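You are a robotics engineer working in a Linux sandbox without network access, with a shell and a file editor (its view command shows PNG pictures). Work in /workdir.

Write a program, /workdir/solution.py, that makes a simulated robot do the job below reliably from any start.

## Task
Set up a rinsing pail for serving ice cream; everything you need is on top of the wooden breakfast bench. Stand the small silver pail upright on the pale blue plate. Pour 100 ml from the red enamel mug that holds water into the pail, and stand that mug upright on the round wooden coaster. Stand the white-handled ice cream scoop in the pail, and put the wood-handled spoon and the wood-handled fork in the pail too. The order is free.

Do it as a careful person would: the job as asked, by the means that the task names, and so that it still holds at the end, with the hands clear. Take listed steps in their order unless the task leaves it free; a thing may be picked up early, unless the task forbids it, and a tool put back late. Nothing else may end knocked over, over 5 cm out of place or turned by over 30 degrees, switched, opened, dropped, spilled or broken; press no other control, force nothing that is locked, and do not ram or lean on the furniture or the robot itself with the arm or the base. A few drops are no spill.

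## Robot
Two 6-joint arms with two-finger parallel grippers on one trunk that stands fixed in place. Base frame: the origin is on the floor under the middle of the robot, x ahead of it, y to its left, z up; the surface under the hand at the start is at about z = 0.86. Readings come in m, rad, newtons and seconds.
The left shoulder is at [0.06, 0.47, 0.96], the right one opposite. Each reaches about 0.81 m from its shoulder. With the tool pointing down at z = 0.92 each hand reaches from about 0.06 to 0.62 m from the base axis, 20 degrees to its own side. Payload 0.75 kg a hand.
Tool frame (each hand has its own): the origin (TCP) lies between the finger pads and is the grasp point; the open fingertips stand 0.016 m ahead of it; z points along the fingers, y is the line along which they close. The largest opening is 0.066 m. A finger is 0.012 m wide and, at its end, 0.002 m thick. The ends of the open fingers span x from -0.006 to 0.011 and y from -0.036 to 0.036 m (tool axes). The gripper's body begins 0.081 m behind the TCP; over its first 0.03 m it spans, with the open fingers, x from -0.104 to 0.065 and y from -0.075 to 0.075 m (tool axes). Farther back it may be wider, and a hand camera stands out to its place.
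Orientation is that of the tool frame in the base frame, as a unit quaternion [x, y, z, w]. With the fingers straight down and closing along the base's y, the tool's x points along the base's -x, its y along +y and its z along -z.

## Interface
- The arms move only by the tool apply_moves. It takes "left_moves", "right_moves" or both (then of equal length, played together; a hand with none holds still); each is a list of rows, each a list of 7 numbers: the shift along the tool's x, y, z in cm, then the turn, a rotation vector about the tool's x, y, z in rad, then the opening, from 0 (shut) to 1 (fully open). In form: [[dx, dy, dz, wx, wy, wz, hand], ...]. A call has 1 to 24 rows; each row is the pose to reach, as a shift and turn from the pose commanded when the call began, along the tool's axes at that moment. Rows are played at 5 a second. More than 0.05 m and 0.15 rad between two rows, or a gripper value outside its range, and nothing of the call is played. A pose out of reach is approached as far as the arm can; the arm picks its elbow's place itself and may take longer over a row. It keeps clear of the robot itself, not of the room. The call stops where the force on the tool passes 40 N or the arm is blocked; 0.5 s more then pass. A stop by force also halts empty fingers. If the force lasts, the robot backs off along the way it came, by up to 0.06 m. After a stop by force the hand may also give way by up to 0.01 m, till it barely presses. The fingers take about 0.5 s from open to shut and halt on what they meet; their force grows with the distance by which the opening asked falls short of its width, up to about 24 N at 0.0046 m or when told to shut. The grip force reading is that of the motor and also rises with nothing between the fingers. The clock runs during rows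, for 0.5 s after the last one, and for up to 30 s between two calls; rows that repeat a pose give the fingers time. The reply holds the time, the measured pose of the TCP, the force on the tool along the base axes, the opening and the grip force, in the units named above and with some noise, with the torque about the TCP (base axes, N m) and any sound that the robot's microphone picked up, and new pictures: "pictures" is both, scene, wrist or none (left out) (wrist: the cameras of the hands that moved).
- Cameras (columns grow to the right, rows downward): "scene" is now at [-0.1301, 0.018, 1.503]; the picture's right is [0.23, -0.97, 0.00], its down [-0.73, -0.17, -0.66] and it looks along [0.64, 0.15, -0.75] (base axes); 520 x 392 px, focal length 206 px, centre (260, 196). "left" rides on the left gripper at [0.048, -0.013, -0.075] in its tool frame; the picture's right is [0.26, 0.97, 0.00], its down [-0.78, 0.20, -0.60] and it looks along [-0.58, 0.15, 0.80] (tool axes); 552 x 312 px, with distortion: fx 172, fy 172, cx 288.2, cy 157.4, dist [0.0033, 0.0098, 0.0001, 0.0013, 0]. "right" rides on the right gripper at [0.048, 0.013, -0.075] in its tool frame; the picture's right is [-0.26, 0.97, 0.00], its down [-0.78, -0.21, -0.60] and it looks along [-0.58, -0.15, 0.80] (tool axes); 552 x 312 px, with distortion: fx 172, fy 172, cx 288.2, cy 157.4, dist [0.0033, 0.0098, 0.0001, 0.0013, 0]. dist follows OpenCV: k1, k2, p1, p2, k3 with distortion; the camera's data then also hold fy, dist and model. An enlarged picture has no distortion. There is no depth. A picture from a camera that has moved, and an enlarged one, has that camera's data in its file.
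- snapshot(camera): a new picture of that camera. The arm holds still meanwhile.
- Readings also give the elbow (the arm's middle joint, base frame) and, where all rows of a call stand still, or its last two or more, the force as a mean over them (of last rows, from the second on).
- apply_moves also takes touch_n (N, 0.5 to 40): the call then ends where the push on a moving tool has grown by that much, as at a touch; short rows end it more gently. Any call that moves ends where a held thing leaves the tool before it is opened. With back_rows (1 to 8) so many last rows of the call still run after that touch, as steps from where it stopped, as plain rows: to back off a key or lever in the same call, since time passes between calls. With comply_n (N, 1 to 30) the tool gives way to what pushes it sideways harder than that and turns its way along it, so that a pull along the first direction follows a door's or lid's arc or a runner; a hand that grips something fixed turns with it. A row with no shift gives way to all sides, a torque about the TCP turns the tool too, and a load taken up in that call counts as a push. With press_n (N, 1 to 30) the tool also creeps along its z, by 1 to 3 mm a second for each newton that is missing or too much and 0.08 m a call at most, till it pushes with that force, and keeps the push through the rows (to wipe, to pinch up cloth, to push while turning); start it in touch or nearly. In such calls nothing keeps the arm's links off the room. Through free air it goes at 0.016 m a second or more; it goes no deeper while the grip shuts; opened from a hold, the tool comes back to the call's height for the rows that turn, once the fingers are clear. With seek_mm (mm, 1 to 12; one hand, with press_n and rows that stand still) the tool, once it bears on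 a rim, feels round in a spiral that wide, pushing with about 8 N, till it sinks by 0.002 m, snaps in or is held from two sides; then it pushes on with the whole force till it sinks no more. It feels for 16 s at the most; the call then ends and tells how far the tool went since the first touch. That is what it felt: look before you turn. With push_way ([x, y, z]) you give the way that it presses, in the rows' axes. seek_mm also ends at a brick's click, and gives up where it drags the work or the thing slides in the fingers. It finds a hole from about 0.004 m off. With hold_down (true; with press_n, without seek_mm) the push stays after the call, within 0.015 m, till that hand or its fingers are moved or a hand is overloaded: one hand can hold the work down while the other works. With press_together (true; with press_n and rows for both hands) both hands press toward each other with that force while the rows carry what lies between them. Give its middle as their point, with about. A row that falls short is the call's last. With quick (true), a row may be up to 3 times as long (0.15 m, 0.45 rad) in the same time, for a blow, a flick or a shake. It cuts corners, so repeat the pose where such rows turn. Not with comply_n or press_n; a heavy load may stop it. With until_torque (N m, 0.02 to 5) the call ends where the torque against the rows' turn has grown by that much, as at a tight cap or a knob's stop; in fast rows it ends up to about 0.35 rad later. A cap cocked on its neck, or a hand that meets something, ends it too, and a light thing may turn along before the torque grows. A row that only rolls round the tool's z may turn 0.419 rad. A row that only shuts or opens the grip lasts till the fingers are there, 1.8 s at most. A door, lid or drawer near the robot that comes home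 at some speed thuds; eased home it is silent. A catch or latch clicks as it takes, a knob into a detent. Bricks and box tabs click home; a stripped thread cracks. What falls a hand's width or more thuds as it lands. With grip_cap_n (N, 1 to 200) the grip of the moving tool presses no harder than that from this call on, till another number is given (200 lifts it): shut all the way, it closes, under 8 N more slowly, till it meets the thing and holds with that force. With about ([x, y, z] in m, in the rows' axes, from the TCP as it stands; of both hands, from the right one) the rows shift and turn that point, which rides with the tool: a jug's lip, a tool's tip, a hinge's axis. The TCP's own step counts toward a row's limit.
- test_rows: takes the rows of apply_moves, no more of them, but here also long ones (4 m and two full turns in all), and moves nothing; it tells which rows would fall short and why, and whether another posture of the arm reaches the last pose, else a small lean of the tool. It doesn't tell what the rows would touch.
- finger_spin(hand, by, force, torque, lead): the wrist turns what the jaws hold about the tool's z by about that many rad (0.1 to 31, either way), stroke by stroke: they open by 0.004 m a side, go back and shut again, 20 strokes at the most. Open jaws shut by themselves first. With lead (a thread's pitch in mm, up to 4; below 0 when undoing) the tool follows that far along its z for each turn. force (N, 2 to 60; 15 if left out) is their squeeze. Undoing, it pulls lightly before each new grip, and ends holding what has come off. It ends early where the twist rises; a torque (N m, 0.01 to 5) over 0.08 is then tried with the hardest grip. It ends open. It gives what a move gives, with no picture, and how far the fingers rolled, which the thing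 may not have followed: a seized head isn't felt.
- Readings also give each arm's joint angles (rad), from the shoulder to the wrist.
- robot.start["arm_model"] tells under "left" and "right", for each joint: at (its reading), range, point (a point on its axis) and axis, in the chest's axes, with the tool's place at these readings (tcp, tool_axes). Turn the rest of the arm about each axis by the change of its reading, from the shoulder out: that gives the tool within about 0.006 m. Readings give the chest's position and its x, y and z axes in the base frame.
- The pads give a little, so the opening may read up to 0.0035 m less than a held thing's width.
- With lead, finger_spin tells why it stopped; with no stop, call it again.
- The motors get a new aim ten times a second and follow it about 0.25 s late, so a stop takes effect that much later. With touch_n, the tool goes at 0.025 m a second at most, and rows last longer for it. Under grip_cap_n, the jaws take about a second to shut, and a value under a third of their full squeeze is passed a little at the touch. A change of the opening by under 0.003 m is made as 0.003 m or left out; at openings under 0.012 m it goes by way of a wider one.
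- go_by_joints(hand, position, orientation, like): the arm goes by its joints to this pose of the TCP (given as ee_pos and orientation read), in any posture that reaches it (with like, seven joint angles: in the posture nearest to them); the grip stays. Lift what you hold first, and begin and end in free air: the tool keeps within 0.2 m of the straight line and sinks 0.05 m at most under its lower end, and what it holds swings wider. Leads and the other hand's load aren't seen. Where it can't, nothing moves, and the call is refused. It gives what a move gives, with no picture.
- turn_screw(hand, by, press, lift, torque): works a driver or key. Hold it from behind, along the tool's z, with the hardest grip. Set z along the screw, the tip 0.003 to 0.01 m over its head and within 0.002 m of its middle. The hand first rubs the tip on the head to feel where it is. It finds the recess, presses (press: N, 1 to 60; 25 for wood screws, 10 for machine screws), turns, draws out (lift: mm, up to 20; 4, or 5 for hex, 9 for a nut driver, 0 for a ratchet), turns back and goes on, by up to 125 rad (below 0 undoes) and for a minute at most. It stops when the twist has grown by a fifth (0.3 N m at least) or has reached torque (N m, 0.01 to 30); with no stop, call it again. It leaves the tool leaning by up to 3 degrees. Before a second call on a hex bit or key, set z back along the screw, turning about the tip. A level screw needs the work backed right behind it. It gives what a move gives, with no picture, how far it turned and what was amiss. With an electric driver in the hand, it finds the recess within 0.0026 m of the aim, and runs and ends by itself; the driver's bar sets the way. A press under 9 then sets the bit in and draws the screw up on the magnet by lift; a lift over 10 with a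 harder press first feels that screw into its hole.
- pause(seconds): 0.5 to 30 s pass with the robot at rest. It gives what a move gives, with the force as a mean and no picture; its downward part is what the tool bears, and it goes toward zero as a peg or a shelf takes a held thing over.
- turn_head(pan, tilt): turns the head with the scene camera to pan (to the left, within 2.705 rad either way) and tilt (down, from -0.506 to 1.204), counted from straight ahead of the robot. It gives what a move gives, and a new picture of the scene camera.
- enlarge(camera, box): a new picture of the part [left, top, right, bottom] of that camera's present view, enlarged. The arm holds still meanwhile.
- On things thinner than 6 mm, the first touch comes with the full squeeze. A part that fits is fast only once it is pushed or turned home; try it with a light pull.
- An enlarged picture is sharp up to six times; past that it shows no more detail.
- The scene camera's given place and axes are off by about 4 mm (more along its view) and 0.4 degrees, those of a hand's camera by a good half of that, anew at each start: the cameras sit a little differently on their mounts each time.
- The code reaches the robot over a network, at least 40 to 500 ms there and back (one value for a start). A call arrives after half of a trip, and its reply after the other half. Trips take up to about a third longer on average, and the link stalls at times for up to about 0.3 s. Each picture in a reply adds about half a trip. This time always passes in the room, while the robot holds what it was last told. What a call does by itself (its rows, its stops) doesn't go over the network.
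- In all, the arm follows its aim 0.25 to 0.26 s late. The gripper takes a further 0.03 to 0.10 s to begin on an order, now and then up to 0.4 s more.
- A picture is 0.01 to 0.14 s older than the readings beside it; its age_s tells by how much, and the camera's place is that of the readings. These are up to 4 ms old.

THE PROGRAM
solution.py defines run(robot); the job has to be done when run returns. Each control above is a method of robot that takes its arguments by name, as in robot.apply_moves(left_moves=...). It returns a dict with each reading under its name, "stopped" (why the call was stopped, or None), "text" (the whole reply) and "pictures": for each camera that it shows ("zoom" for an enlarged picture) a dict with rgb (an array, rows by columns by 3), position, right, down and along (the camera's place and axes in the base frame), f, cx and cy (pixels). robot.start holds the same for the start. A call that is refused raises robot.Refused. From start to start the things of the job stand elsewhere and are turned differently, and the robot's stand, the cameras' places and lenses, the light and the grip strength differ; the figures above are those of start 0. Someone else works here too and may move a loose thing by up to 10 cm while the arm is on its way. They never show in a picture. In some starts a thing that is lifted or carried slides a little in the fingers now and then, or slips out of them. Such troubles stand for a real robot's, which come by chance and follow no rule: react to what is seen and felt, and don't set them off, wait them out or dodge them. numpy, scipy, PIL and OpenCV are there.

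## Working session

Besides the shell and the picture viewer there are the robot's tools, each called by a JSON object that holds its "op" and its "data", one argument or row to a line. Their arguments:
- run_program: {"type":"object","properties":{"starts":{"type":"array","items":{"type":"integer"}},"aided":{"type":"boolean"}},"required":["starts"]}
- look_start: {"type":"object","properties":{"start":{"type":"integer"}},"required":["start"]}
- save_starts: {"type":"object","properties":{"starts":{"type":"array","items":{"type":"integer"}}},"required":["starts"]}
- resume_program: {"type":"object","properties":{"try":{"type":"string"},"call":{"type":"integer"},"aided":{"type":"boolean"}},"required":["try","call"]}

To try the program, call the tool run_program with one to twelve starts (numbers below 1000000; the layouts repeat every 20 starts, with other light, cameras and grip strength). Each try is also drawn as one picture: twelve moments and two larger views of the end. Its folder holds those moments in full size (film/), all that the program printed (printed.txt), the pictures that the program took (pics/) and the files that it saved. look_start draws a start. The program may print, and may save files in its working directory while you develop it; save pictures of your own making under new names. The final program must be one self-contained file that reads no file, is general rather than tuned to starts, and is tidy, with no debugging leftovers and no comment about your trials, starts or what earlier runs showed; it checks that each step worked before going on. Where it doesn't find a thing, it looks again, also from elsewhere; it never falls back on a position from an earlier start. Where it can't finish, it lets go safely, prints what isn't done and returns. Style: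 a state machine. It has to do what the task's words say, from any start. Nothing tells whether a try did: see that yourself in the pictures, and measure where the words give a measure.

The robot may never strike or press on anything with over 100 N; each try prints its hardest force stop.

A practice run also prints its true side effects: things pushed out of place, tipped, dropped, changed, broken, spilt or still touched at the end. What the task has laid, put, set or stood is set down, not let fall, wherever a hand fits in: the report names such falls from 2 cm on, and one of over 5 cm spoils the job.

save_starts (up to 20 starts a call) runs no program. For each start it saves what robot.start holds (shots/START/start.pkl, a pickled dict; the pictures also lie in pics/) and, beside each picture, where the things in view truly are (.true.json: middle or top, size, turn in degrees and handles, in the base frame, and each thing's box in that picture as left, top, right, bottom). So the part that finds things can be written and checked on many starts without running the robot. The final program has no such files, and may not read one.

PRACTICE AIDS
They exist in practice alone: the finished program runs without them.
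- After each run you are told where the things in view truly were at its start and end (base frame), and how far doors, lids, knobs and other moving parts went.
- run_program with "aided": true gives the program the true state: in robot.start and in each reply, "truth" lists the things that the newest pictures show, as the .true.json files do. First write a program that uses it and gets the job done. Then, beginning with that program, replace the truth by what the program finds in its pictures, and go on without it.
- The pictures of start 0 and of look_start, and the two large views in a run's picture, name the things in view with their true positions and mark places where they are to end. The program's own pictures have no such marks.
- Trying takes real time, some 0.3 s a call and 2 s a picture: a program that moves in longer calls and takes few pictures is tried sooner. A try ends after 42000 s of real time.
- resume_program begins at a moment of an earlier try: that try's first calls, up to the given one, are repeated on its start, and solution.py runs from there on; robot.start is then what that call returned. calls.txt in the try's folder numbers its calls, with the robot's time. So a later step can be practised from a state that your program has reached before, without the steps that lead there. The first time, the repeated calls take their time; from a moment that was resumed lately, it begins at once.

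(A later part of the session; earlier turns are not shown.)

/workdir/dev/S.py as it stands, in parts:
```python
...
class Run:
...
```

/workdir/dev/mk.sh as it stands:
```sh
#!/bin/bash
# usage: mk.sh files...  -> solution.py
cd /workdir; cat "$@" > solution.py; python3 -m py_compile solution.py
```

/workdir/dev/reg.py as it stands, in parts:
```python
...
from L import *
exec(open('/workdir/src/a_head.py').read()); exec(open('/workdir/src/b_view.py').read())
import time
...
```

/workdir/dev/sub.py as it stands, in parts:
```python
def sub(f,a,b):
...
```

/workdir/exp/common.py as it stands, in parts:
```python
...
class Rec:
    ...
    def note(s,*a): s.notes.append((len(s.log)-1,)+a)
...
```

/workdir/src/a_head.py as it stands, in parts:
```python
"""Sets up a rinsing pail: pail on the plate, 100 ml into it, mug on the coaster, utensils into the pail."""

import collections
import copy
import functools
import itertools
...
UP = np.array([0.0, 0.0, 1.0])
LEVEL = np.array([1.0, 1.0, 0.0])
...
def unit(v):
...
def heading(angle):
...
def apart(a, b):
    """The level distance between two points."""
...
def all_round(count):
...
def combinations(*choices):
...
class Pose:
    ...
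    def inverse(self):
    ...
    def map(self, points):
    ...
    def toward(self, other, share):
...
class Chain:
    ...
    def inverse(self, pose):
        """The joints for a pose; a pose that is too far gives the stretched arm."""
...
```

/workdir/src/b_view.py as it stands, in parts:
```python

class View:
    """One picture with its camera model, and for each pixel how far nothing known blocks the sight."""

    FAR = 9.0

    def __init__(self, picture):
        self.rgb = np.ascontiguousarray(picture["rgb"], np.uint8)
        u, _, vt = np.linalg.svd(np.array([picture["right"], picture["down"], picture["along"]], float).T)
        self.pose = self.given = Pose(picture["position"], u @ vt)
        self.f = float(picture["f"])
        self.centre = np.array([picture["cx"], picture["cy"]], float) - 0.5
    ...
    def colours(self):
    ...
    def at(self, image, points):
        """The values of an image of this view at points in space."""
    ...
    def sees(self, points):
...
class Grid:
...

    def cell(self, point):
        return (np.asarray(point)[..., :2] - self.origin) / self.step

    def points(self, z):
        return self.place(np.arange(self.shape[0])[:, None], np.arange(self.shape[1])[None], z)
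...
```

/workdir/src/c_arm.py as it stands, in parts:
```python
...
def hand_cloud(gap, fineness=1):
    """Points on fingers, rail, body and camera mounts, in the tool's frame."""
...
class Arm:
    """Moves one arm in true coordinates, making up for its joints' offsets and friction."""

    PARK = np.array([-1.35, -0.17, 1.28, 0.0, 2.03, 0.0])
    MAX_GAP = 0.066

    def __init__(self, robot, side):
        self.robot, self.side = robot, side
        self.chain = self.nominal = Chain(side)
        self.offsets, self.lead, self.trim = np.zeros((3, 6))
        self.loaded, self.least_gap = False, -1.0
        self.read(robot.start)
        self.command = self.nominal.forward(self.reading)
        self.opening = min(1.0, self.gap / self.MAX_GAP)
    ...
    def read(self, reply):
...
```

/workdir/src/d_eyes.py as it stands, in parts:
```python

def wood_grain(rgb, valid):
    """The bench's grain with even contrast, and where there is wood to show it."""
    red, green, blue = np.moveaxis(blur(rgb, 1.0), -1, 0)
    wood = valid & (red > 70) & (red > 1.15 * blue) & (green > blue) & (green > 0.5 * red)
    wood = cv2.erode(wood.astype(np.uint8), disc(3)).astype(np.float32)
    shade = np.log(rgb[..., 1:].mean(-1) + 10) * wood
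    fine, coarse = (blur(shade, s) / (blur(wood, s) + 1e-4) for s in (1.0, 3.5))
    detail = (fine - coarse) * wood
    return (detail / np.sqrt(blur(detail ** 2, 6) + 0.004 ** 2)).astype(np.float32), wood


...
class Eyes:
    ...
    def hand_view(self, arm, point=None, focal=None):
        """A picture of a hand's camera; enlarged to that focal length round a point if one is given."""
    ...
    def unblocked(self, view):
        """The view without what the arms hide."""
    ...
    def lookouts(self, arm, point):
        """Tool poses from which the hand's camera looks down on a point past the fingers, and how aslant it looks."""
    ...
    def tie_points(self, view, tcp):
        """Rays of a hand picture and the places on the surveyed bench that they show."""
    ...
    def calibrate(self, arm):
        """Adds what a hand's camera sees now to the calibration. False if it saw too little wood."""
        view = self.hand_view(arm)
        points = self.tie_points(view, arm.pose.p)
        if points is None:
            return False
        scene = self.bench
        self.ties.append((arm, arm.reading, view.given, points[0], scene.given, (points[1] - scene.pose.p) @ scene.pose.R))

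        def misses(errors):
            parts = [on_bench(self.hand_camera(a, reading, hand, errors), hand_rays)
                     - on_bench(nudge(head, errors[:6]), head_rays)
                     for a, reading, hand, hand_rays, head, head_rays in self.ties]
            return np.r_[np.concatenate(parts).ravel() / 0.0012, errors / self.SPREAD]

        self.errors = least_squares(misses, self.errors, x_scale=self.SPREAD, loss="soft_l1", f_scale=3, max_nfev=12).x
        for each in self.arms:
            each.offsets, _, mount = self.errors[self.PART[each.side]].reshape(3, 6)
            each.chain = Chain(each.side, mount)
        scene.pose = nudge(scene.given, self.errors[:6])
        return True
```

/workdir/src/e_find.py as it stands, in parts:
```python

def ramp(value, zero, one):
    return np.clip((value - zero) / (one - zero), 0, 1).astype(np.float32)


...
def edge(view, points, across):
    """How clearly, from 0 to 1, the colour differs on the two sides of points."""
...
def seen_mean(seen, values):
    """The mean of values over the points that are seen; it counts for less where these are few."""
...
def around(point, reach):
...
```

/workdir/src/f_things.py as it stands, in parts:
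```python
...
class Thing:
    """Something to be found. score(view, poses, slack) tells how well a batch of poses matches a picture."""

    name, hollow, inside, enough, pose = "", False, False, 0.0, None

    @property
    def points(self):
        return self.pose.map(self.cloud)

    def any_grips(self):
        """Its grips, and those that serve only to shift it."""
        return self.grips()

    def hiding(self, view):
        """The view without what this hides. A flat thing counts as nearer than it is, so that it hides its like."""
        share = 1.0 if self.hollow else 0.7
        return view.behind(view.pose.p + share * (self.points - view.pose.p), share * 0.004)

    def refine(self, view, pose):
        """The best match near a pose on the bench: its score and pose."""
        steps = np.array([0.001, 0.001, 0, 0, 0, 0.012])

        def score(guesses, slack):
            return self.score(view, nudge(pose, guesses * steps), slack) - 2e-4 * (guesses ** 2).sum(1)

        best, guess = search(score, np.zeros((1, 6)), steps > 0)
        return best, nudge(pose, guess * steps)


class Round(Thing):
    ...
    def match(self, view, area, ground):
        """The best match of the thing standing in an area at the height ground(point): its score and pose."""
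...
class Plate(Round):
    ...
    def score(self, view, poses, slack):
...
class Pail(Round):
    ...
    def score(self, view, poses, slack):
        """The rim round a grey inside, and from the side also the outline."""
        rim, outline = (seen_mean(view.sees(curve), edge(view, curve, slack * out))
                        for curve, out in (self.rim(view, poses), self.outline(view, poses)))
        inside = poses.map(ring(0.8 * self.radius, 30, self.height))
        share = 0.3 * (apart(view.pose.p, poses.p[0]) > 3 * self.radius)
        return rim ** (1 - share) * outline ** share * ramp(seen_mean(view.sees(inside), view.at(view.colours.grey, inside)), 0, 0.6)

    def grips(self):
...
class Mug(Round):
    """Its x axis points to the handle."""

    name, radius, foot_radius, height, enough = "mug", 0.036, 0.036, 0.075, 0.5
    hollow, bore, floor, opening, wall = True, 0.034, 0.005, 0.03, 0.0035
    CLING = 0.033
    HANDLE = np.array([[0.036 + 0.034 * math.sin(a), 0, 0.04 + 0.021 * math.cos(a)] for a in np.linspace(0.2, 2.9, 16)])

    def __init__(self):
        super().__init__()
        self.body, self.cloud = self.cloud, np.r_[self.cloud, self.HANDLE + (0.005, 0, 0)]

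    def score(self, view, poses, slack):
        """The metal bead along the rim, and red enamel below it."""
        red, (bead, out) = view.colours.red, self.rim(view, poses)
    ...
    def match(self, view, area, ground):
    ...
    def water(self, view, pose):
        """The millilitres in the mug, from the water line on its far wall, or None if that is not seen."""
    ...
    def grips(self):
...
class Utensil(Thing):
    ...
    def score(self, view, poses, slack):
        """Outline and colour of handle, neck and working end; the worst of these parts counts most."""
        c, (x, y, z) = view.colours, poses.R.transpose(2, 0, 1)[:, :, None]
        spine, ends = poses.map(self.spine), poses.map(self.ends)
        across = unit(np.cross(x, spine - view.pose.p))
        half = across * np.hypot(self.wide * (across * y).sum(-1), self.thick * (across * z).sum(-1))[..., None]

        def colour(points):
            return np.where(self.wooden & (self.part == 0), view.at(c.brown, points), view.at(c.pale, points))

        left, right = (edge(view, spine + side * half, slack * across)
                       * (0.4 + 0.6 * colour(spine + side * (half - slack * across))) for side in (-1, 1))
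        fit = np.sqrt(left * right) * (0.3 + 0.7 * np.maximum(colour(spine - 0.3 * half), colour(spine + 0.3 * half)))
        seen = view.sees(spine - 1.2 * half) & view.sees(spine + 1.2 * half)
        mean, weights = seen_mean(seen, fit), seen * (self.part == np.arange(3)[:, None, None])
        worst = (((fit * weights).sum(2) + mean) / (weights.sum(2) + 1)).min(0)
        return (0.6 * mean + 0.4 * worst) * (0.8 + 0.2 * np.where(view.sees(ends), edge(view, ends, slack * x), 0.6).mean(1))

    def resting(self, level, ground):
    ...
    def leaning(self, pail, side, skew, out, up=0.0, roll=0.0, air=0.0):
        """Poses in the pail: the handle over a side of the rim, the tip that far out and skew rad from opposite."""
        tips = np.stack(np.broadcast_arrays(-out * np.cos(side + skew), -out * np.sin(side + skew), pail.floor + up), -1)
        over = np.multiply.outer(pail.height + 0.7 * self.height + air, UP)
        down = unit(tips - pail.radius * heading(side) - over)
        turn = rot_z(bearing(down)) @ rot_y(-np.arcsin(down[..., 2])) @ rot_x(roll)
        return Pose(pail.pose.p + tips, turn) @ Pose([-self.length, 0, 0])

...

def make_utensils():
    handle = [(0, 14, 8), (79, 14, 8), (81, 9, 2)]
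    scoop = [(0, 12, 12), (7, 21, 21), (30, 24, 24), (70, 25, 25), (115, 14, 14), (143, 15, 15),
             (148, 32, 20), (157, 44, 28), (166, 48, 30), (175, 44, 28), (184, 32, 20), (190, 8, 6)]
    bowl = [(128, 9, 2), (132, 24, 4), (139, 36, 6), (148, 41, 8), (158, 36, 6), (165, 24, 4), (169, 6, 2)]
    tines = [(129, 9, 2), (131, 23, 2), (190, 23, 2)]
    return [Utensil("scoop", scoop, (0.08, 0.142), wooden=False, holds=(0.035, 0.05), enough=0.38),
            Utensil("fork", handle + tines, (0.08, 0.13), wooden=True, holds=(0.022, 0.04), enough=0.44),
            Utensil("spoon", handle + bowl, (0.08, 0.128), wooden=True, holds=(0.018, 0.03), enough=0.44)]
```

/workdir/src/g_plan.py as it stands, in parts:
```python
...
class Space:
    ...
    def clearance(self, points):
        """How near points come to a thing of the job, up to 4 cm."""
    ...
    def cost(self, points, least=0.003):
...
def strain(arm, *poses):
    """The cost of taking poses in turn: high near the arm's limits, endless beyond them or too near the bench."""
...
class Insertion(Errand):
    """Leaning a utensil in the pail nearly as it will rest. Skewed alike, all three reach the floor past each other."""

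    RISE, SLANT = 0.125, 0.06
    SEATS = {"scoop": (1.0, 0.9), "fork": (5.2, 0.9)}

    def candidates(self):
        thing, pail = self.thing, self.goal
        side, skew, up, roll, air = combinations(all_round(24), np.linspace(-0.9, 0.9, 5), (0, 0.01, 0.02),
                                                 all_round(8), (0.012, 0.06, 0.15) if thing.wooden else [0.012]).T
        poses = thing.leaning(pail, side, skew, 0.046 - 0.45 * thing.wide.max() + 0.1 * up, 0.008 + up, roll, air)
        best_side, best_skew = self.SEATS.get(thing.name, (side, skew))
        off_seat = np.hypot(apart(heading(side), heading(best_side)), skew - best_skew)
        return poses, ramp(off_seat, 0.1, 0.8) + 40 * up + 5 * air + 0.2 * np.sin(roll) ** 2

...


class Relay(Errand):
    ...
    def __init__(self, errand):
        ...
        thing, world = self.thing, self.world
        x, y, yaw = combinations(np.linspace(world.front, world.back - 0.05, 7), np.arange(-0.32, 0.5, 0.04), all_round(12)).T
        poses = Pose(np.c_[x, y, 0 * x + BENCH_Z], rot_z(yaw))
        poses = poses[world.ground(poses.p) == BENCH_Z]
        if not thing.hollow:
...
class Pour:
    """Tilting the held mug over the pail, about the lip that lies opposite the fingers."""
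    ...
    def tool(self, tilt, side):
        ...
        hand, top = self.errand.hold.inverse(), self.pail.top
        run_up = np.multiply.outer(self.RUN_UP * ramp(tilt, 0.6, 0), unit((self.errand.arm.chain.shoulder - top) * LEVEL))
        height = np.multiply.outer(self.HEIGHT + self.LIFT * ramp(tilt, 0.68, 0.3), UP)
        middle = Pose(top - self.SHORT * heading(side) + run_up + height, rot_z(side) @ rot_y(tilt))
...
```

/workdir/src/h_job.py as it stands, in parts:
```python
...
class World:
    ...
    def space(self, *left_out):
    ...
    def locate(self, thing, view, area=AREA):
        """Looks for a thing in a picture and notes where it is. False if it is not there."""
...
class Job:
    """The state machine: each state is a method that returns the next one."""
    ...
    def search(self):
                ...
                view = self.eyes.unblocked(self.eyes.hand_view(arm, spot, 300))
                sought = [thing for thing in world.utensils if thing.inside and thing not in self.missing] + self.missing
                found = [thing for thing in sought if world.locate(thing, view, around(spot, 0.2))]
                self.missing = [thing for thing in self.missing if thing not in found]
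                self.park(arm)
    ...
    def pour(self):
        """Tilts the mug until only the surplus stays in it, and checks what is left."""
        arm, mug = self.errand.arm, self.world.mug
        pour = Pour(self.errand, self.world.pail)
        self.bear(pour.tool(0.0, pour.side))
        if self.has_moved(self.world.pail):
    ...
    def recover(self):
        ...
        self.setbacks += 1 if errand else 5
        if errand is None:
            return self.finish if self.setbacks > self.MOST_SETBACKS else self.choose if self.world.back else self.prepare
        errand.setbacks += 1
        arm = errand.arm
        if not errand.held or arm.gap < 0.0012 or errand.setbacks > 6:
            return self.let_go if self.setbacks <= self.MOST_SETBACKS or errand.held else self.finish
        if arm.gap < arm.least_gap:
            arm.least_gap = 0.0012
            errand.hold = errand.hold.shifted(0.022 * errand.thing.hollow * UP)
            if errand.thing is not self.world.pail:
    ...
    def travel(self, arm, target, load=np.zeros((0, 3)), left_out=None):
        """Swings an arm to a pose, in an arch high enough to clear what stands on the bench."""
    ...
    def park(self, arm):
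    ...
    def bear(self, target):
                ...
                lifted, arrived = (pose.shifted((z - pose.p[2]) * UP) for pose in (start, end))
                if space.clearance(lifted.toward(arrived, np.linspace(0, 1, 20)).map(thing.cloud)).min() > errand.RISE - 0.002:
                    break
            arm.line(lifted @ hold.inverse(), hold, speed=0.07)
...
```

```bash
cd /workdir && grep -n "stop\|force" runs/028_start1013/calls.txt | head; cat dev/S.py; python3 dev/trace.py 028_start1013 | cut -c1-260 | head -70
```

```text
import sys; sys.path.insert(0,'/workdir/dev')
from L import *
import time
for _f in sorted(glob.glob('/workdir/src/*.py')): exec(compile(open(_f).read(),_f,'exec'))
NAMES={'pail':'ice pail','plate':'dessert plate','mug':'enamel camping mug','coaster':'birch coaster','scoop':'ice cream scoop','spoon':'wood-handled spoon','fork':'wood-handled fork'}
class Run:
    def __init__(s,d):
        s.d=d=rundir(d); s.log,s.notes=load(d); s.name=os.path.basename(d)
        e=[n[2] for n in s.notes if n[1]=='errors']; s.err=e[-1] if e else np.zeros(42)
        s.nt=4
        if len(s.err)==30: s.err=np.r_[s.err[:18],[0]*6,s.err[18:],[0]*6]; s.nt=5
        lay=int(d.split('start')[1].split('_')[0])%20
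        T={o['name']:o for o in json.load(open('/workdir/shots/%d/pics/000_scene.true.json'%lay))['things']}
        s.T={k:T[v] for k,v in NAMES.items()}
    def idx(s,tag): return [n[0] for n in s.notes if n[1]==tag]
    def reading(s,i,side):
        while side+'_ee_pos' not in s.log[i][2]: i-=1
        return np.delete(np.array(s.log[i][2][side+'_joint angles']),2)
    def tcp(s,i,side):
        return Chain(side,s.err[Eyes.PART[side]][12:]).forward(s.reading(i,side)+s.err[Eyes.PART[side]][:6])
    def view(s,i):
        v=View(pic(s.d,s.log,i)); cam=s.log[i][1].get('camera','scene')
        if cam=='scene': v.pose=nudge(v.given,s.err[:6])
        else:
            own=s.err[Eyes.PART[cam]]; q=s.reading(i,cam); ch=Chain(cam)
            v.pose=nudge(s.tcp(i,cam)@ch.forward(q).inverse()@v.given,own[6:12])
        return v
    def survey(s,k=0):
        if s.idx('mosaic'): return stitch([s.view(j) for j in s.idx('mosaic')])
        i=s.idx('survey')[k]; return stitch([s.view(j) for j in range(i-s.nt+1,i+1)])
    def truth(s,i):
        T={o['name']:o for o in s.log[i][2].get('truth',[])}; return {k:T[v] for k,v in NAMES.items() if v in T}
def runs(*pat): return [Run(d) for p in pat for d in sorted(glob.glob('/workdir/runs/%s*'%p))]
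def circ(c,r,n=48):
    a=np.linspace(0,2*np.pi,n,endpoint=False); return np.asarray(c)+r*np.c_[np.cos(a),np.sin(a),0*a]
def dots(img,pix,col=(0,255,0),k=1):
    for u,v in (np.asarray(pix).reshape(-1,2)+0.5)*k-0.5:
        if 0<=u<img.shape[1]-1 and 0<=v<img.shape[0]-1: cv2.circle(img,(int(round(u*8)),int(round(v*8))),7,col,-1,cv2.LINE_AA,3)
    return img
class Replay:
    class Refused(Exception): pass
    class Over(BaseException): pass
    def __init__(s,r): s.run=r; s.i=0; s.start=s.reply(0)
    def reply(s,i):
        d=dict(s.run.log[i][2])
        if 'refused' in d: raise s.Refused(d['refused'])
        d['pictures']={c:pic(s.run.d,s.run.log,i,c) for c in d['pictures']}; return d
    def note(s,*a): pass
    def __getattr__(s,n):
        def g(**k):
            s.i+=1
            if s.i>=len(s.run.log) or s.run.log[s.i][0]!=n: raise s.Over('call %d: %s'%(s.i,n))
            return s.reply(s.i)
        return g
def wrap(a): return (a+math.pi)%(2*math.pi)-math.pi
def _states(s,name=None): return [(n[0],n[2],n[3]) for n in s.notes if n[1]=='state' and name in(None,n[2])]
def _state_at(s,i): return [x for x in s.states() if x[0]<i][-1]
def _pics(s): return [i for i,e in enumerate(s.log) if e[2]['pictures'] and i>0]
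Run.states=_states; Run.state_at=_state_at; Run.pics=_pics
def labelled(r,i):
    im=r.view(i).rgb.copy(); st=r.state_at(i); cv2.putText(im,'%d %s %s'%(i,st[1],st[2]['thing']),(25,20),0,0.55,(0,255,0),1,cv2.LINE_AA); return im
def _surveys(s):
    I=[i for i in s.pics() if s.log[i][0]=='enlarge' and abs(s.log[i][2]['pictures']['zoom']['f']-760)<8]
    return [I[k:k+4] for k in range(0,len(I),4)]
def _sv(s,k): return stitch([s.view(j) for j in s.surveys()[k]])
Run.surveys=_surveys; Run.sv=_sv
def crop(v,p,h=90,k=2):
    u,w=v.project(p).astype(int); im=cv2.copyMakeBorder(v.rgb,h,h,h,h,0)[max(w,0):max(w,0)+2*h,max(u,0):max(u,0)+2*h]
    return cv2.resize(im,None,fx=k,fy=k,interpolation=cv2.INTER_CUBIC)
def _truth_at(s,i):
    T=dict(s.T)
    for j in range(i+1): T.update(s.truth(j))
    return T
Run.truth_at=_truth_at
def true_pose(thing,t):
    c=np.array(t['centre'],float)
    if isinstance(thing,Utensil):
        if t.get('handles'):
            d=unit(c-np.array(t['handles'][0]))
        else: d=heading(np.radians(t['yaw']+90))
        return Pose(c,rot_z(bearing(d))@rot_y(-np.arcsin(d[2])))@Pose([-thing.length/2,0,0])
    R=rot_z(np.radians(t['yaw']))
    if thing.name=='mug': c=c-0.0195*R[:,0]
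    return Pose([c[0],c[1],t['foot_top_z'][0]],R)
def all_things(): return [Plate(),Coaster(),Pail(),Mug()]+make_utensils()
def _arm(s,i,side):
    while side+'_ee_pos' not in s.log[i][2]: i-=1
    a=Arm.__new__(Arm); a.side=side; e=s.err[Eyes.PART[side]]; a.offsets=e[:6]; a.chain=Chain(side,e[12:]); a.nominal=Chain(side); a.read(s.log[i][2]); return a
def _mview(s,i):
    v=s.view(i)
    for side in('left','right'): v=s.arm(i,side).blocking(v)
    return v
Run.arm=_arm; Run.mview=_mview
def _kind(s,i):
    p=list(s.log[i][2]['pictures'].values())[0]; return s.log[i][1].get('camera'),int(round(p['f'],-1))
Run.kind=_kind
def shade(v):
    im=v.rgb.copy(); m=v.sight<8; im[m]=im[m]*0.6+np.array([0,0,100]); return im
def draw(im,v,t,p,col=(0,255,0)):
    if isinstance(t,Utensil):
        sp=p.map(t.spine); ac=unit(np.cross(p.R[:,0],sp-v.pose.p)); half=ac*np.hypot(t.wide*(ac@p.R[:,1]),t.thick*(ac@p.R[:,2]))[:,None]; pts=np.r_[sp+half,sp-half]
    else: pts=t.rim(v,p[None])[0][0]
    s=v.sees(pts); dots(im,v.project(pts[s]),col); dots(im,v.project(pts[~s]),(255,0,255)); return im
def text(im,t): cv2.putText(im,t,(8,18),0,0.55,(255,255,0),1,cv2.LINE_AA); return im
36 85.9 apply_mo prepare [0.122 0.745 1.189] 0.0659 [2.3, 3.3, -3.1]  | pail [0.33, -0.053, 0.91] y91 t0 f0.860
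59 135.8 apply_mo take [0.306 0.004 0.946] 0.0025 [-0.2, -1.3, 4.1]  | pail [0.333, -0.052, 0.911] y94 t0 f0.860
60 137.6 apply_mo take [0.306 0.005 0.972] 0.0025 [0.4, -1.4, -10.7]  | pail [0.333, -0.051, 0.935] y94 t1 f0.884
61 139.3 apply_mo bear [0.306 0.006 0.99 ] 0.0025 [0.0, -1.4, -11.3]  | pail [0.333, -0.051, 0.954] y94 t1 f0.902
62 143.1 apply_mo bear [0.291 0.19  0.99 ] 0.0025 [8.8, -15.5, 0.2]  | pail [0.344, 0.154, 0.954] y125 t1 f0.903
63 144.5 apply_mo bear [0.288 0.188 0.989] 0.0025 [7.9, -15.0, -0.3]  | pail [0.34, 0.152, 0.953] y125 t1 f0.901
65 147.1 apply_mo set_down [0.29  0.189 0.976] 0.0025 [-0.3, -0.8, 5.1]  | pail [0.342, 0.154, 0.939] y125 t1 f0.889
66 148.6 apply_mo set_down [0.29  0.19  0.973] 0.0025 [1.5, -1.3, 4.3]  | pail [0.342, 0.154, 0.937] y125 t1 f0.886
67 150.0 apply_mo set_down [0.29  0.189 0.971] 0.0025 [1.0, -0.2, 4.7]  | pail [0.342, 0.153, 0.935] y125 t1 f0.883
68 151.5 apply_mo set_down [0.289 0.189 0.967] 0.0025 [0.6, -1.0, 4.1]  | pail [0.342, 0.153, 0.932] y125 t1 f0.880
69 153.0 apply_mo set_down [0.289 0.189 0.965] 0.0025 [-0.6, -1.0, 5.2]  | pail [0.342, 0.153, 0.929] y125 t1 f0.878
70 154.7 apply_mo set_down [0.29  0.19  0.962] 0.0025 [-1.0, -2.3, 4.6]  | pail [0.342, 0.153, 0.926] y125 t1 f0.875
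71 156.2 apply_mo set_down [0.289 0.189 0.959] 0.0025 [1.4, -0.2, 6.1]  | pail [0.342, 0.154, 0.924] y125 t0 f0.873
72 157.7 apply_mo set_down [0.29  0.189 0.959] 0.0025 [-0.2, -0.7, 11.2]  | pail [0.343, 0.153, 0.923] y125 t0 f0.873
97 205.9 apply_mo take [0.346 0.346 0.929] 0.0057 [-4.8, 1.4, 4.0]  | mug [0.369, 0.375, 0.898] y132 t0 f0.860
98 207.9 apply_mo take [0.348 0.345 0.957] 0.0057 [2.2, -1.7, -12.2]  | mug [0.37, 0.375, 0.925] y132 t0 f0.887
99 211.1 apply_mo bear [0.348 0.347 1.076] 0.0057 [0.4, -0.8, -11.2]  | mug [0.371, 0.376, 1.044] y132 t1 f1.006
100 215.1 apply_mo bear [0.268 0.172 1.075] 0.0057 [-7.9, 11.4, -11.6]  | mug [0.26, 0.206, 1.043] y-176 t0 f1.005
101 216.6 apply_mo bear [0.269 0.173 1.073] 0.0057 [1.7, -1.4, 4.7]  | mug [0.261, 0.205, 1.041] y-176 t0 f1.003
103 221.2 apply_mo has_moved [0.335 0.134 1.057] 0.0057 [14.5, -10.0, 1.3]  | mug [0.32, 0.142, 1.013] y180 t39 f0.951
104 224.4 apply_mo has_moved [0.341 0.159 1.053] 0.0057 [-0.1, -2.0, 4.1]  | mug [0.32, 0.145, 1.015] y171 t71 f0.954
105 227.2 pause has_moved [0.341 0.159 1.053] 0.0055 [0.1, -1.8, 4.9]  | mug [0.32, 0.145, 1.016] y171 t71 f0.954
106 231.7 apply_mo has_moved [0.267 0.174 1.075] 0.0055 [10.8, -12.5, 3.4]  | mug [0.259, 0.207, 1.043] y-175 t1 f1.005
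107 233.6 pause gauge [0.267 0.175 1.075] 0.0055 [10.9, -13.4, 2.5]  | mug [0.259, 0.208, 1.043] y-175 t1 f1.005
110 237.0 apply_mo bear [0.266 0.176 1.076] 0.0055 [8.7, -12.2, 0.9]  | mug [0.258, 0.209, 1.044] y-175 t1 f1.006
111 242.6 apply_mo bear [0.377 0.49  1.078] 0.0055 [-12.7, -2.3, -10.3]  | mug [0.355, 0.516, 1.046] y-149 t1 f1.008
112 246.0 apply_mo bear [0.378 0.488 0.97 ] 0.0055 [0.6, 0.0, 5.9]  | mug [0.356, 0.514, 0.938] y-149 t0 f0.900
114 248.8 apply_mo set_down [0.378 0.49  0.955] 0.0055 [1.2, -1.4, 5.2]  | mug [0.356, 0.516, 0.923] y-149 t1 f0.885
115 250.3 apply_mo set_down [0.377 0.489 0.953] 0.0055 [1.6, 0.7, 5.1]  | mug [0.355, 0.514, 0.921] y-149 t0 f0.884
116 251.8 apply_mo set_down [0.377 0.489 0.952] 0.0055 [0.5, 1.4, 5.2]  | mug [0.355, 0.515, 0.92] y-149 t1 f0.881
117 253.3 apply_mo set_down [0.378 0.489 0.948] 0.0055 [0.0, -1.1, 4.4]  | mug [0.356, 0.515, 0.916] y-149 t0 f0.878
118 254.9 apply_mo set_down [0.378 0.489 0.945] 0.0055 [1.6, 0.4, 5.5]  | mug [0.356, 0.515, 0.913] y-149 t0 f0.875
119 256.4 apply_mo set_down [0.378 0.489 0.943] 0.0055 [0.7, 0.3, 6.0]  | mug [0.356, 0.515, 0.911] y-149 t0 f0.873
120 257.9 apply_mo set_down [0.378 0.489 0.939] 0.0055 [1.1, 1.1, 5.8]  | mug [0.356, 0.515, 0.907] y-149 t0 f0.869
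121 259.5 apply_mo set_down [0.379 0.489 0.938] 0.0055 [-1.9, 0.9, 11.0]  | mug [0.357, 0.515, 0.907] y-149 t1 f0.869
122 261.2 apply_mo set_down [0.38  0.489 0.938] 0.0057 [4.0, -1.6, 21.0]  | mug [0.357, 0.514, 0.907] y-149 t1 f0.869
123 262.3 apply_mo set_down [0.38  0.489 0.938] 0.0057 [-0.5, -0.6, 6.7]  | mug [0.358, 0.514, 0.907] y-149 t1 f0.869
124 264.6 apply_mo let_go [0.38  0.489 0.938] 0.0126 [1.3, 0.4, 1.0]  | mug [0.357, 0.515, 0.906] y-149 t0 f0.869
145 305.3 apply_mo take [0.25  0.455 0.881] 0.0336 [-0.3, 0.8, 7.4]  | scoop [0.239, 0.39, 0.873] y-99 t1 f0.859
146 307.0 apply_mo take [0.25  0.455 0.881] 0.026 [-2.8, -1.0, 6.2]  | scoop [0.24, 0.389, 0.873] y-101 t2 f0.859
147 309.7 apply_mo take [0.251 0.457 0.906] 0.0 [-0.2, 0.1, -0.4] stopped in row 5 (left hand): the held thing left the tool; the comman | scoop [0.244, 0.394, 0.873] y-99 t1 f0.859
171 357.1 apply_mo take [0.252 0.454 0.879] 0.026 [-0.3, 2.9, 1.3] stopped in row 1 (left hand): the force on the tool passed its limit a | scoop [0.245, 0.394, 0.873] y-100 t0 f0.860
194 401.2 apply_mo take [0.256 0.453 0.879] 0.0262 [2.7, -2.6, 4.7]  | scoop [0.247, 0.394, 0.873] y-101 t1 f0.860
195 403.1 apply_mo take [0.257 0.453 0.904] 0.0262 [2.4, 0.3, -12.9]  | scoop [0.248, 0.394, 0.898] y-101 t1 f0.885
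196 405.0 apply_mo take [0.259 0.455 0.934] 0.0262 [3.1, -1.9, -11.3]  | scoop [0.25, 0.395, 0.929] y-101 t1 f0.915
197 410.1 apply_mo travel [0.422 0.212 1.131] 0.0262 [-9.2, 14.4, -8.8]  | scoop [0.4, 0.188, 1.081] y-135 t51 f0.998
198 411.7 apply_mo travel [0.423 0.211 1.135] 0.0262 [-5.6, 8.2, -5.1]  | scoop [0.401, 0.187, 1.083] y-135 t51 f1.001
200 417.0 apply_mo insert [0.396 0.183 1.006] 0.0262 [2.2, -1.0, 4.0]  | scoop [0.375, 0.159, 0.955] y-135 t51 f0.873
201 418.4 apply_mo let_go [0.396 0.183 1.006] 0.0334 [0.9, -0.6, 5.6]  | scoop [0.372, 0.158, 0.948] y-135 t49 f0.867
234 489.0 apply_mo take [ 0.356 -0.129  0.876] 0.0139 [-1.8, -4.5, 3.0]  | fork [0.288, -0.129, 0.865] y90 t0 f0.860
235 490.9 apply_mo take [ 0.357 -0.128  0.905] 0.0139 [0.8, 1.3, -9.6]  | fork [0.289, -0.128, 0.894] y91 t1 f0.889
236 492.8 apply_mo take [ 0.359 -0.128  0.94 ] 0.0139 [-0.4, 0.9, -9.6]  | fork [0.291, -0.127, 0.929] y90 t2 f0.923
237 504.6 apply_mo travel [0.367 0.055 1.167] 0.0139 [-5.5, -16.3, -1.9]  | fork [0.358, 0.098, 1.107] y125 t91 f1.022
238 506.1 apply_mo travel [0.366 0.055 1.166] 0.0139 [2.0, -0.9, 4.9]  | fork [0.357, 0.098, 1.107] y125 t92 f1.022
239 507.6 apply_mo travel [0.366 0.054 1.161] 0.0139 [2.4, 1.8, 5.8]  | fork [0.356, 0.097, 1.101] y125 t91 f1.016
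240 509.1 apply_mo travel [0.364 0.056 1.156] 0.0139 [-1.0, -7.4, 2.4]  | fork [0.355, 0.098, 1.096] y124 t91 f1.010
241 0.0 enlarge has_moved [0.364 0.056 1.156]    | fork [0.355, 0.099, 1.095] y124 t91 f1.009
242 514.2 apply_mo insert [0.347 0.085 1.04 ] 0.0139 [-3.1, -15.5, 3.1]  | fork [0.337, 0.128, 0.981] y125 t91 f0.896
243 517.7 apply_mo insert [0.367 0.053 1.162] 0.0139 [0.0, 1.1, -9.5]  | fork [0.356, 0.098, 1.098] y124 t91 f1.013
244 524.0 apply_mo travel [0.37  0.047 1.167] 0.0139 [6.2, 19.7, -2.1]  | fork [0.358, 0.094, 1.106] y125 t91 f1.023
245 525.6 apply_mo travel [0.37  0.047 1.168] 0.0139 [-0.4, -5.6, 3.1]  | fork [0.358, 0.094, 1.107] y125 t91 f1.024
246 527.1 apply_mo travel [0.369 0.048 1.168] 0.0139 [1.7, -0.7, 5.2]  | fork [0.357, 0.094, 1.107] y125 t91 f1.024
247 528.7 apply_mo travel [0.369 0.05  1.163] 0.0139 [0.7, -0.8, 4.2]  | fork [0.356, 0.095, 1.102] y125 t91 f1.019
249 533.9 apply_mo insert [0.349 0.08  1.046] 0.0139 [-3.1, -16.4, 2.6]  | fork [0.336, 0.127, 0.985] y125 t91 f0.902
250 535.4 apply_mo let_go [0.348 0.081 1.046] 0.0229 [-3.0, -15.3, 3.3]  | fork [0.337, 0.126, 0.965] y123 t90 f0.877
251 536.9 apply_mo let_go [0.348 0.081 1.046] 0.038 [-3.1, -14.4, 4.2]  | fork [0.338, 0.124, 0.963] y124 t91 f0.877
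252 539.2 apply_mo let_go [0.307 0.059 1.043] 0.0378 [4.8, 18.1, -6.9]  | fork [0.346, 0.132, 0.943] y17 t41 f0.877
280 605.6 apply_mo take [ 0.345 -0.288  0.876] 0.0139 [3.2, -0.9, 17.7]  | spoon [0.29, -0.249, 0.865] y57 t0 f0.860
281 607.5 apply_mo take [ 0.346 -0.288  0.9  ] 0.0139 [0.1, 1.5, -10.2]  | spoon [0.29, -0.249, 0.889] y57 t0 f0.884
282 609.9 apply_mo take [ 0.348 -0.288  0.931] 0.0 [3.8, 2.2, 3.2] stopped in row 5 (right hand): the held thing left the tool; the comma | spoon [0.298, -0.256, 0.865] y77 t0 f0.860
```

```bash
cd /workdir && python3 dev/trace.py 028_start1013 140 200 | cut -c1-260; python3 - <<'E'
exec(open('/workdir/dev/S.py').read())
r=Run('028_start1013')
for i in (169,170,171,172): print(i,r.log[i][1],r.log[i][2].get('text','')[:1200]);print()
E
```

```text
140 298.7 pause confirm [0.249 0.454 0.92 ] 0.0485 [-0.5, -1.7, 8.0]  | 
141 0.0 snapshot confirm [0.249 0.454 0.92 ]    | 
142 301.7 apply_mo confirm [0.25  0.455 0.881] 0.0485 [0.6, -1.3, 7.8]  | 
143 303.1 pause confirm [0.25  0.455 0.881] 0.0485 [0.8, -1.8, 7.6]  | 
144 0.0 snapshot confirm [0.25  0.455 0.881]    | 
145 305.3 apply_mo take [0.25  0.455 0.881] 0.0336 [-0.3, 0.8, 7.4]  | scoop [0.239, 0.39, 0.873] y-99 t1 f0.859
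146 307.0 apply_mo take [0.25  0.455 0.881] 0.026 [-2.8, -1.0, 6.2]  | scoop [0.24, 0.389, 0.873] y-101 t2 f0.859
147 309.7 apply_mo take [0.251 0.457 0.906] 0.0 [-0.2, 0.1, -0.4] stopped in row 5 (left hand): the held thing left the tool; the comman | scoop [0.244, 0.394, 0.873] y-99 t1 f0.859
148 311.2 apply_mo let_go [0.251 0.457 0.906] 0.033 [-0.3, -0.2, 0.1]  | 
149 312.7 apply_mo let_go [0.251 0.457 0.906] 0.0481 [0.0, -0.8, 0.7]  | 
150 315.0 apply_mo let_go [0.254 0.469 0.958] 0.0481 [2.6, -2.2, -9.9]  | 
151 319.3 apply_mo travel [0.26  0.631 1.092] 0.0481 [-6.9, -7.5, -9.5]  | 
152 323.6 apply_mo travel [0.142 0.731 1.205] 0.0481 [-1.9, -11.0, -13.6]  | 
153 324.8 go_by_jo travel [0.119 0.737 1.201] 0.0481 [0.7, 1.3, 7.9]  | 
154 0.0 enlarge inspect [0.119 0.737 1.201]    | 
155 0.0 enlarge inspect [0.119 0.737 1.201]    | 
156 0.0 enlarge inspect [0.119 0.737 1.201]    | 
157 0.0 enlarge inspect [0.119 0.737 1.201]    | 
158 336.6 apply_mo travel [0.268 0.622 1.078] 0.0481 [9.0, 7.8, 7.3]  | 
159 341.1 apply_mo travel [0.252 0.455 0.945] 0.0481 [12.6, 1.4, 2.5]  | 
160 342.4 pause travel [0.252 0.455 0.945] 0.0481 [11.5, 0.7, 2.6]  | 
161 0.0 snapshot travel [0.252 0.455 0.945]    | 
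162 345.1 pause confirm [0.252 0.455 0.945] 0.0481 [12.6, 0.0, 2.1]  | 
163 0.0 snapshot confirm [0.252 0.455 0.945]    | 
164 347.7 apply_mo confirm [0.251 0.456 0.919] 0.0481 [-0.3, 1.5, 8.4]  | 
165 349.1 pause confirm [0.252 0.456 0.919] 0.0481 [-1.2, 2.0, 6.7]  | 
166 0.0 snapshot confirm [0.252 0.456 0.919]    | 
167 352.3 apply_mo confirm [0.252 0.455 0.879] 0.0481 [0.0, 2.2, 8.4]  | 
168 353.6 pause confirm [0.252 0.455 0.879] 0.0481 [-0.6, 1.1, 8.0]  | 
169 0.0 snapshot confirm [0.252 0.455 0.879]    | 
170 355.8 apply_mo take [0.252 0.454 0.879] 0.033 [0.4, -2.0, 7.0]  | 
171 357.1 apply_mo take [0.252 0.454 0.879] 0.026 [-0.3, 2.9, 1.3] stopped in row 1 (left hand): the force on the tool passed its limit a | scoop [0.245, 0.394, 0.873] y-100 t0 f0.860
172 358.6 apply_mo let_go [0.252 0.453 0.879] 0.033 [1.3, -2.0, 1.5]  | 
173 359.9 apply_mo let_go [0.252 0.454 0.879] 0.0481 [-0.3, -0.2, 0.3]  | 
174 362.2 apply_mo let_go [0.255 0.455 0.932] 0.0481 [3.0, 1.3, -10.4]  | 
175 366.5 apply_mo travel [0.278 0.617 1.074] 0.0481 [-7.9, -6.7, -8.3]  | 
176 370.8 apply_mo travel [0.14  0.73  1.203] 0.0481 [-2.4, -10.0, -14.5]  | 
177 372.0 go_by_jo travel [0.119 0.737 1.201] 0.0481 [0.2, 1.1, 8.1]  | 
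178 0.0 enlarge inspect [0.119 0.737 1.201]    | 
179 0.0 enlarge inspect [0.119 0.737 1.201]    | 
180 0.0 enlarge inspect [0.119 0.737 1.201]    | 
181 0.0 enlarge inspect [0.119 0.737 1.201]    | 
182 384.0 apply_mo travel [0.254 0.453 0.945] 0.0481 [11.8, 0.8, 2.6]  | 
183 385.4 pause travel [0.254 0.453 0.945] 0.0481 [11.9, 1.4, 3.0]  | 
184 0.0 snapshot travel [0.254 0.453 0.945]    | 
185 388.4 pause confirm [0.254 0.453 0.945] 0.0481 [11.9, 1.6, 3.0]  | 
186 0.0 snapshot confirm [0.254 0.453 0.945]    | 
187 391.1 apply_mo confirm [0.255 0.455 0.919] 0.0481 [-1.0, -0.8, 7.6]  | 
188 392.5 pause confirm [0.256 0.455 0.919] 0.0481 [-0.4, -0.9, 8.2]  | 
189 0.0 snapshot confirm [0.256 0.455 0.919]    | 
190 395.7 apply_mo confirm [0.256 0.453 0.88 ] 0.0481 [0.1, -0.7, 8.1]  | 
191 397.2 pause confirm [0.256 0.453 0.88 ] 0.0481 [-0.7, -1.7, 8.3]  | 
192 0.0 snapshot confirm [0.256 0.453 0.88 ]    | 
193 399.5 apply_mo take [0.256 0.454 0.879] 0.033 [-2.2, -1.3, 2.4]  | 
194 401.2 apply_mo take [0.256 0.453 0.879] 0.0262 [2.7, -2.6, 4.7]  | scoop [0.247, 0.394, 0.873] y-101 t1 f0.860
195 403.1 apply_mo take [0.257 0.453 0.904] 0.0262 [2.4, 0.3, -12.9]  | scoop [0.248, 0.394, 0.898] y-101 t1 f0.885
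196 405.0 apply_mo take [0.259 0.455 0.934] 0.0262 [3.1, -1.9, -11.3]  | scoop [0.25, 0.395, 0.929] y-101 t1 f0.915
197 410.1 apply_mo travel [0.422 0.212 1.131] 0.0262 [-9.2, 14.4, -8.8]  | scoop [0.4, 0.188, 1.081] y-135 t51 f0.998
198 411.7 apply_mo travel [0.423 0.211 1.135] 0.0262 [-5.6, 8.2, -5.1]  | scoop [0.401, 0.187, 1.083] y-135 t51 f1.001
199 0.0 enlarge has_moved [0.423 0.211 1.135]    | 
200 417.0 apply_mo insert [0.396 0.183 1.006] 0.0262 [2.2, -1.0, 4.0]  | scoop [0.375, 0.159, 0.955] y-135 t51 f0.873Traceback (most recent call last):
  File "<stdin>", line 2, in <module>
  File "<string>", line 8, in __init__
  File "/workdir/dev/L.py", line 5, in load
    log,notes=pickle.load(open(rundir(n)+'/log.pkl','rb'))
                          ~~~~^^^^^^^^^^^^^^^^^^^^^^^^^^^
FileNotFoundError: [Errno 2] No such file or directory: '028_start1013/log.pkl'
```

```bash
cd /workdir && awk 'length>120{print FILENAME":"FNR": "length}' src/*.py; python3 - <<'E'
import ast,glob,collections,re
src=''.join(open(f).read() for f in sorted(glob.glob('src/*.py')))
t=ast.parse(src)
names=set()
for n in ast.walk(t):
    if isinstance(n,(ast.FunctionDef,ast.ClassDef)): names.add(n.name)
    if isinstance(n,ast.Name) and isinstance(n.ctx,ast.Store): names.add(n.id)
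    if isinstance(n,ast.Attribute) and isinstance(n.ctx,ast.Store): names.add(n.attr)
    if isinstance(n,ast.arg): names.add(n.arg)
loads=collections.Counter()
for n in ast.walk(t):
    if isinstance(n,ast.Name) and isinstance(n.ctx,ast.Load): loads[n.id]+=1
    if isinstance(n,ast.Attribute) and isinstance(n.ctx,ast.Load): loads[n.attr]+=1
print([n for n in names if not loads[n]])
for f in ast.walk(t):
    if isinstance(f,ast.FunctionDef):
        st={n.id for n in ast.walk(f) if isinstance(n,ast.Name) and isinstance(n.ctx,ast.Store)}|{a.arg for a in f.args.args}
        ld={n.id for n in ast.walk(f) if isinstance(n,ast.Name) and isinstance(n.ctx,ast.Load)}
        if st-ld-{'_','self'}: print(f.name,st-ld-{'_','self'})
E
cat dev/L.py dev/sub.py; df -h /workdir | tail -1; du -sh runs shots
```

```text
src/d_eyes.py:156: 123
src/f_things.py:113: 133
src/f_things.py:220: 125
src/f_things.py:261: 121
src/g_plan.py:157: 126
src/g_plan.py:197: 122
src/h_job.py:120: 121
src/h_job.py:246: 122
src/h_job.py:326: 127
['__getitem__', 'Job', '__matmul__', 'cell', '_']
pour {'arm'}
import pickle,glob,cv2,numpy as np,os,json
def rundir(n):
    return sorted(glob.glob('/workdir/runs/%03d_*'%n))[0] if isinstance(n,int) else n
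def load(n):
    log,notes=pickle.load(open(rundir(n)+'/log.pkl','rb'))
    nums=sorted({int(os.path.basename(f).split('_')[0]) for f in glob.glob(rundir(n)+'/pics/*.png')})
    have=[e for e in log if e[2]['pictures']]
    for e,k in zip(have[::-1],nums[::-1]): e[2]['picno']=k
    return log,notes
def pic(n,log,i,cam=None):
    ps=log[i][2]['pictures']; cam=cam or list(ps)[0]
    p=dict(ps[cam]); p['rgb']=cv2.imread('%s/pics/%03d_%s.png'%(rundir(n),log[i][2]['picno'],cam))[:,:,::-1].copy(); return p
def sheet(ims,cols,path='/tmp/a.png',scale=1):
    ims=[i['rgb'] if isinstance(i,dict) else i for i in ims]
    ims=[cv2.resize(i,None,fx=scale,fy=scale,interpolation=cv2.INTER_AREA if scale<1 else cv2.INTER_CUBIC) if scale!=1 else i for i in ims]
    ims=[np.dstack([i]*3) if i.ndim==2 else i for i in ims]
    h=max(i.shape[0] for i in ims); w=max(i.shape[1] for i in ims); rows=(len(ims)+cols-1)//cols
    o=np.zeros((rows*h,cols*w,3),np.uint8)
    for k,i in enumerate(ims): o[k//cols*h:k//cols*h+i.shape[0],k%cols*w:k%cols*w+i.shape[1]]=i
    cv2.imwrite(path,o[:,:,::-1])
np.set_printoptions(precision=4,suppress=True,linewidth=200)
os.system('rm -f /tmp/a.png')
def sub(f,a,b):
    s=open(f).read(); assert s.count(a)==1,(f,a,s.count(a)); open(f,'w').write(s.replace(a,b))
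/dev/vda        252G  1.9G   80G   3% /
170M	runs
194M	shots
```

```bash
cd /workdir && cp -r src src_run028 && python3 - <<'E'
exec(open('dev/sub.py').read())
# a_head
sub('src/a_head.py','''"""Sets up a rinsing pail: pail on the plate, 100 ml into it, mug on the coaster, utensils into the pail."""
''','''"""Sets up a rinsing pail: pail on the plate, 100 ml into it, mug on the coaster, utensils into the pail.

Job, at the end of this file, is the state machine. Lengths are in m and angles in rad, in the robot's base frame.
"""
''')
# b_view
sub('src/b_view.py','''

class View:''','''

# ---------------------------------------------------------------- pictures

class View:''')
sub('src/b_view.py','''    def cell(self, point):
        return (np.asarray(point)[..., :2] - self.origin) / self.step

''','')
# d_eyes
sub('src/d_eyes.py','''

def wood_grain(''','''

# ---------------------------------------------------------------- looking and calibrating

def wood_grain(''')
sub('src/d_eyes.py','''        points = self.tie_points(view, arm.pose.p)
        if points is None:
            return False
        scene = self.bench
        self.ties.append((arm, arm.reading, view.given, points[0], scene.given, (points[1] - scene.pose.p) @ scene.pose.R))
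''','''        points = self.tie_points(view, arm.pose.p)
        if points is None:
            return False
        scene, (rays, places) = self.bench, points
        self.ties.append((arm, arm.reading, view.given, rays, scene.given, scene.pose.inverse().map(places)))
''')
# e_find
sub('src/e_find.py','''

def ramp(''','''

# ---------------------------------------------------------------- matching shapes to pictures

def ramp(''')
# f_things
sub('src/f_things.py','''    """Something to be found. score(view, poses, slack) tells how well a batch of poses matches a picture."""
''','''    """Something to be found; cloud holds points on it, in its own frame.

    score(view, poses, slack) tells how well poses match a picture, and enough is the least score that counts.
    A thing to be taken has grips(), its thickness between the fingers (wall) and their gap beforehand (opening).
    """
''')
sub('src/f_things.py','''        share = 0.3 * (apart(view.pose.p, poses.p[0]) > 3 * self.radius)
        return rim ** (1 - share) * outline ** share * ramp(seen_mean(view.sees(inside), view.at(view.colours.grey, inside)), 0, 0.6)
''','''        grey = seen_mean(view.sees(inside), view.at(view.colours.grey, inside))
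        share = 0.3 * (apart(view.pose.p, poses.p[0]) > 3 * self.radius)
        return rim ** (1 - share) * outline ** share * ramp(grey, 0, 0.6)
''')
sub('src/f_things.py','''        return (0.6 * mean + 0.4 * worst) * (0.8 + 0.2 * np.where(view.sees(ends), edge(view, ends, slack * x), 0.6).mean(1))
''','''        ending = np.where(view.sees(ends), edge(view, ends, slack * x), 0.6).mean(1)
        return (0.6 * mean + 0.4 * worst) * (0.8 + 0.2 * ending)
''')
sub('src/f_things.py','''        tips = np.stack(np.broadcast_arrays(-out * np.cos(side + skew), -out * np.sin(side + skew), pail.floor + up), -1)
''','''        tips = np.multiply.outer(pail.floor + up, UP) - np.expand_dims(out, -1) * heading(side + skew)
''')
sub('src/f_things.py','''    CLING = 0.033
''','''    CLING = 0.033  # water clings to the lip, so the mug is tilted that much farther
''')
sub('src/f_things.py','''def make_utensils():
''','''def make_utensils():
    """Their shapes, as sections in mm: distance from the handle's end, width and thickness."""
''')
# g_plan
sub('src/g_plan.py','''        x, y, yaw = combinations(np.linspace(world.front, world.back - 0.05, 7), np.arange(-0.32, 0.5, 0.04), all_round(12)).T
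''','''        x, y, yaw = combinations(np.linspace(world.front, world.back - 0.05, 7), np.arange(-0.32, 0.5, 0.04),
                                 all_round(12)).T
''')
sub('src/g_plan.py','''        run_up = np.multiply.outer(self.RUN_UP * ramp(tilt, 0.6, 0), unit((self.errand.arm.chain.shoulder - top) * LEVEL))
''','''        homeward = unit((self.errand.arm.chain.shoulder - top) * LEVEL)
        run_up = np.multiply.outer(self.RUN_UP * ramp(tilt, 0.6, 0), homeward)
''')
sub('src/g_plan.py','''    SEATS = {"scoop": (1.0, 0.9), "fork": (5.2, 0.9)}
''','''    SEATS = {"scoop": (1.0, 0.9), "fork": (5.2, 0.9)}  # side and skew that leave room for those that follow
''')
# h_job
sub('src/h_job.py','''                sought = [thing for thing in world.utensils if thing.inside and thing not in self.missing] + self.missing
                found = [thing for thing in sought if world.locate(thing, view, around(spot, 0.2))]
''','''                placed = [thing for thing in world.utensils if thing.inside and thing not in self.missing]
                found = [thing for thing in placed + self.missing if world.locate(thing, view, around(spot, 0.2))]
''')
sub('src/h_job.py','''        arm, mug = self.errand.arm, self.world.mug
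        pour = Pour(self.errand, self.world.pail)
''','''        mug, pour = self.world.mug, Pour(self.errand, self.world.pail)
''')
sub('src/h_job.py','''        if errand is None:
            return self.finish if self.setbacks > self.MOST_SETBACKS else self.choose if self.world.back else self.prepare
        errand.setbacks += 1
        arm = errand.arm
        if not errand.held or arm.gap < 0.0012 or errand.setbacks > 6:
            return self.let_go if self.setbacks <= self.MOST_SETBACKS or errand.held else self.finish
        if arm.gap < arm.least_gap:
            arm.least_gap = 0.0012
''','''        if self.setbacks > self.MOST_SETBACKS and all(arm.opening for arm in self.arms):
            return self.finish
        if errand is None:
            return self.choose if self.world.back else self.prepare
        errand.setbacks += 1
        arm = errand.arm
        if not errand.held or arm.gap < arm.EMPTY_GAP or errand.setbacks > 6:
            return self.let_go
        if arm.gap < arm.least_gap:
            arm.least_gap = arm.EMPTY_GAP
''')
sub('src/c_arm.py','''    MAX_GAP = 0.066
''','''    MAX_GAP, EMPTY_GAP = 0.066, 0.0012
''')
sub('src/h_job.py','''                if space.clearance(lifted.toward(arrived, np.linspace(0, 1, 20)).map(thing.cloud)).min() > errand.RISE - 0.002:
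''','''                way = lifted.toward(arrived, np.linspace(0, 1, 20))
                if space.clearance(way.map(thing.cloud)).min() > errand.RISE - 0.002:
''')
E
cat > exp/final_run.py <<'E'


def run(robot):
    Job(robot).run()
E
cat > exp/verify.py <<'E'
_finish=Job.finish
def finish(self):
    _finish(self)
    mug,arm=self.world.mug,self.arms[0]
    if not mug.pose: return
    tools,tilts=self.eyes.lookouts(arm,mug.top)
    costs=30*abs(tilts-0.7)+strain(arm,tools)+self.world.space().cost(tools.map(hand_cloud(arm.MAX_GAP)))
    arm.opening=1.0
    self.travel(arm,tools[costs.argmin()])
    view=self.eyes.unblocked(self.eyes.hand_view(arm,mug.top,700))
    s,pose=mug.match(view,around(mug.top,0.03),self.world.ground)
    left=mug.water(view,pose)
    self.robot.note('verify',s,pose.p,pose.R,left)
    print('verify: fill %.1f left %s score %.2f'%(self.filling or 0,left and round(left,1),s), left and 'POURED %.1f'%(self.filling-left))
    self.park(arm)
Job.finish=finish
E
dev/mk.sh src/*.py exp/verify.py exp/common.py exp/aid.py; awk 'length>120{print FILENAME":"FNR": "length}' src/*.py
```

```text
(no output)
```

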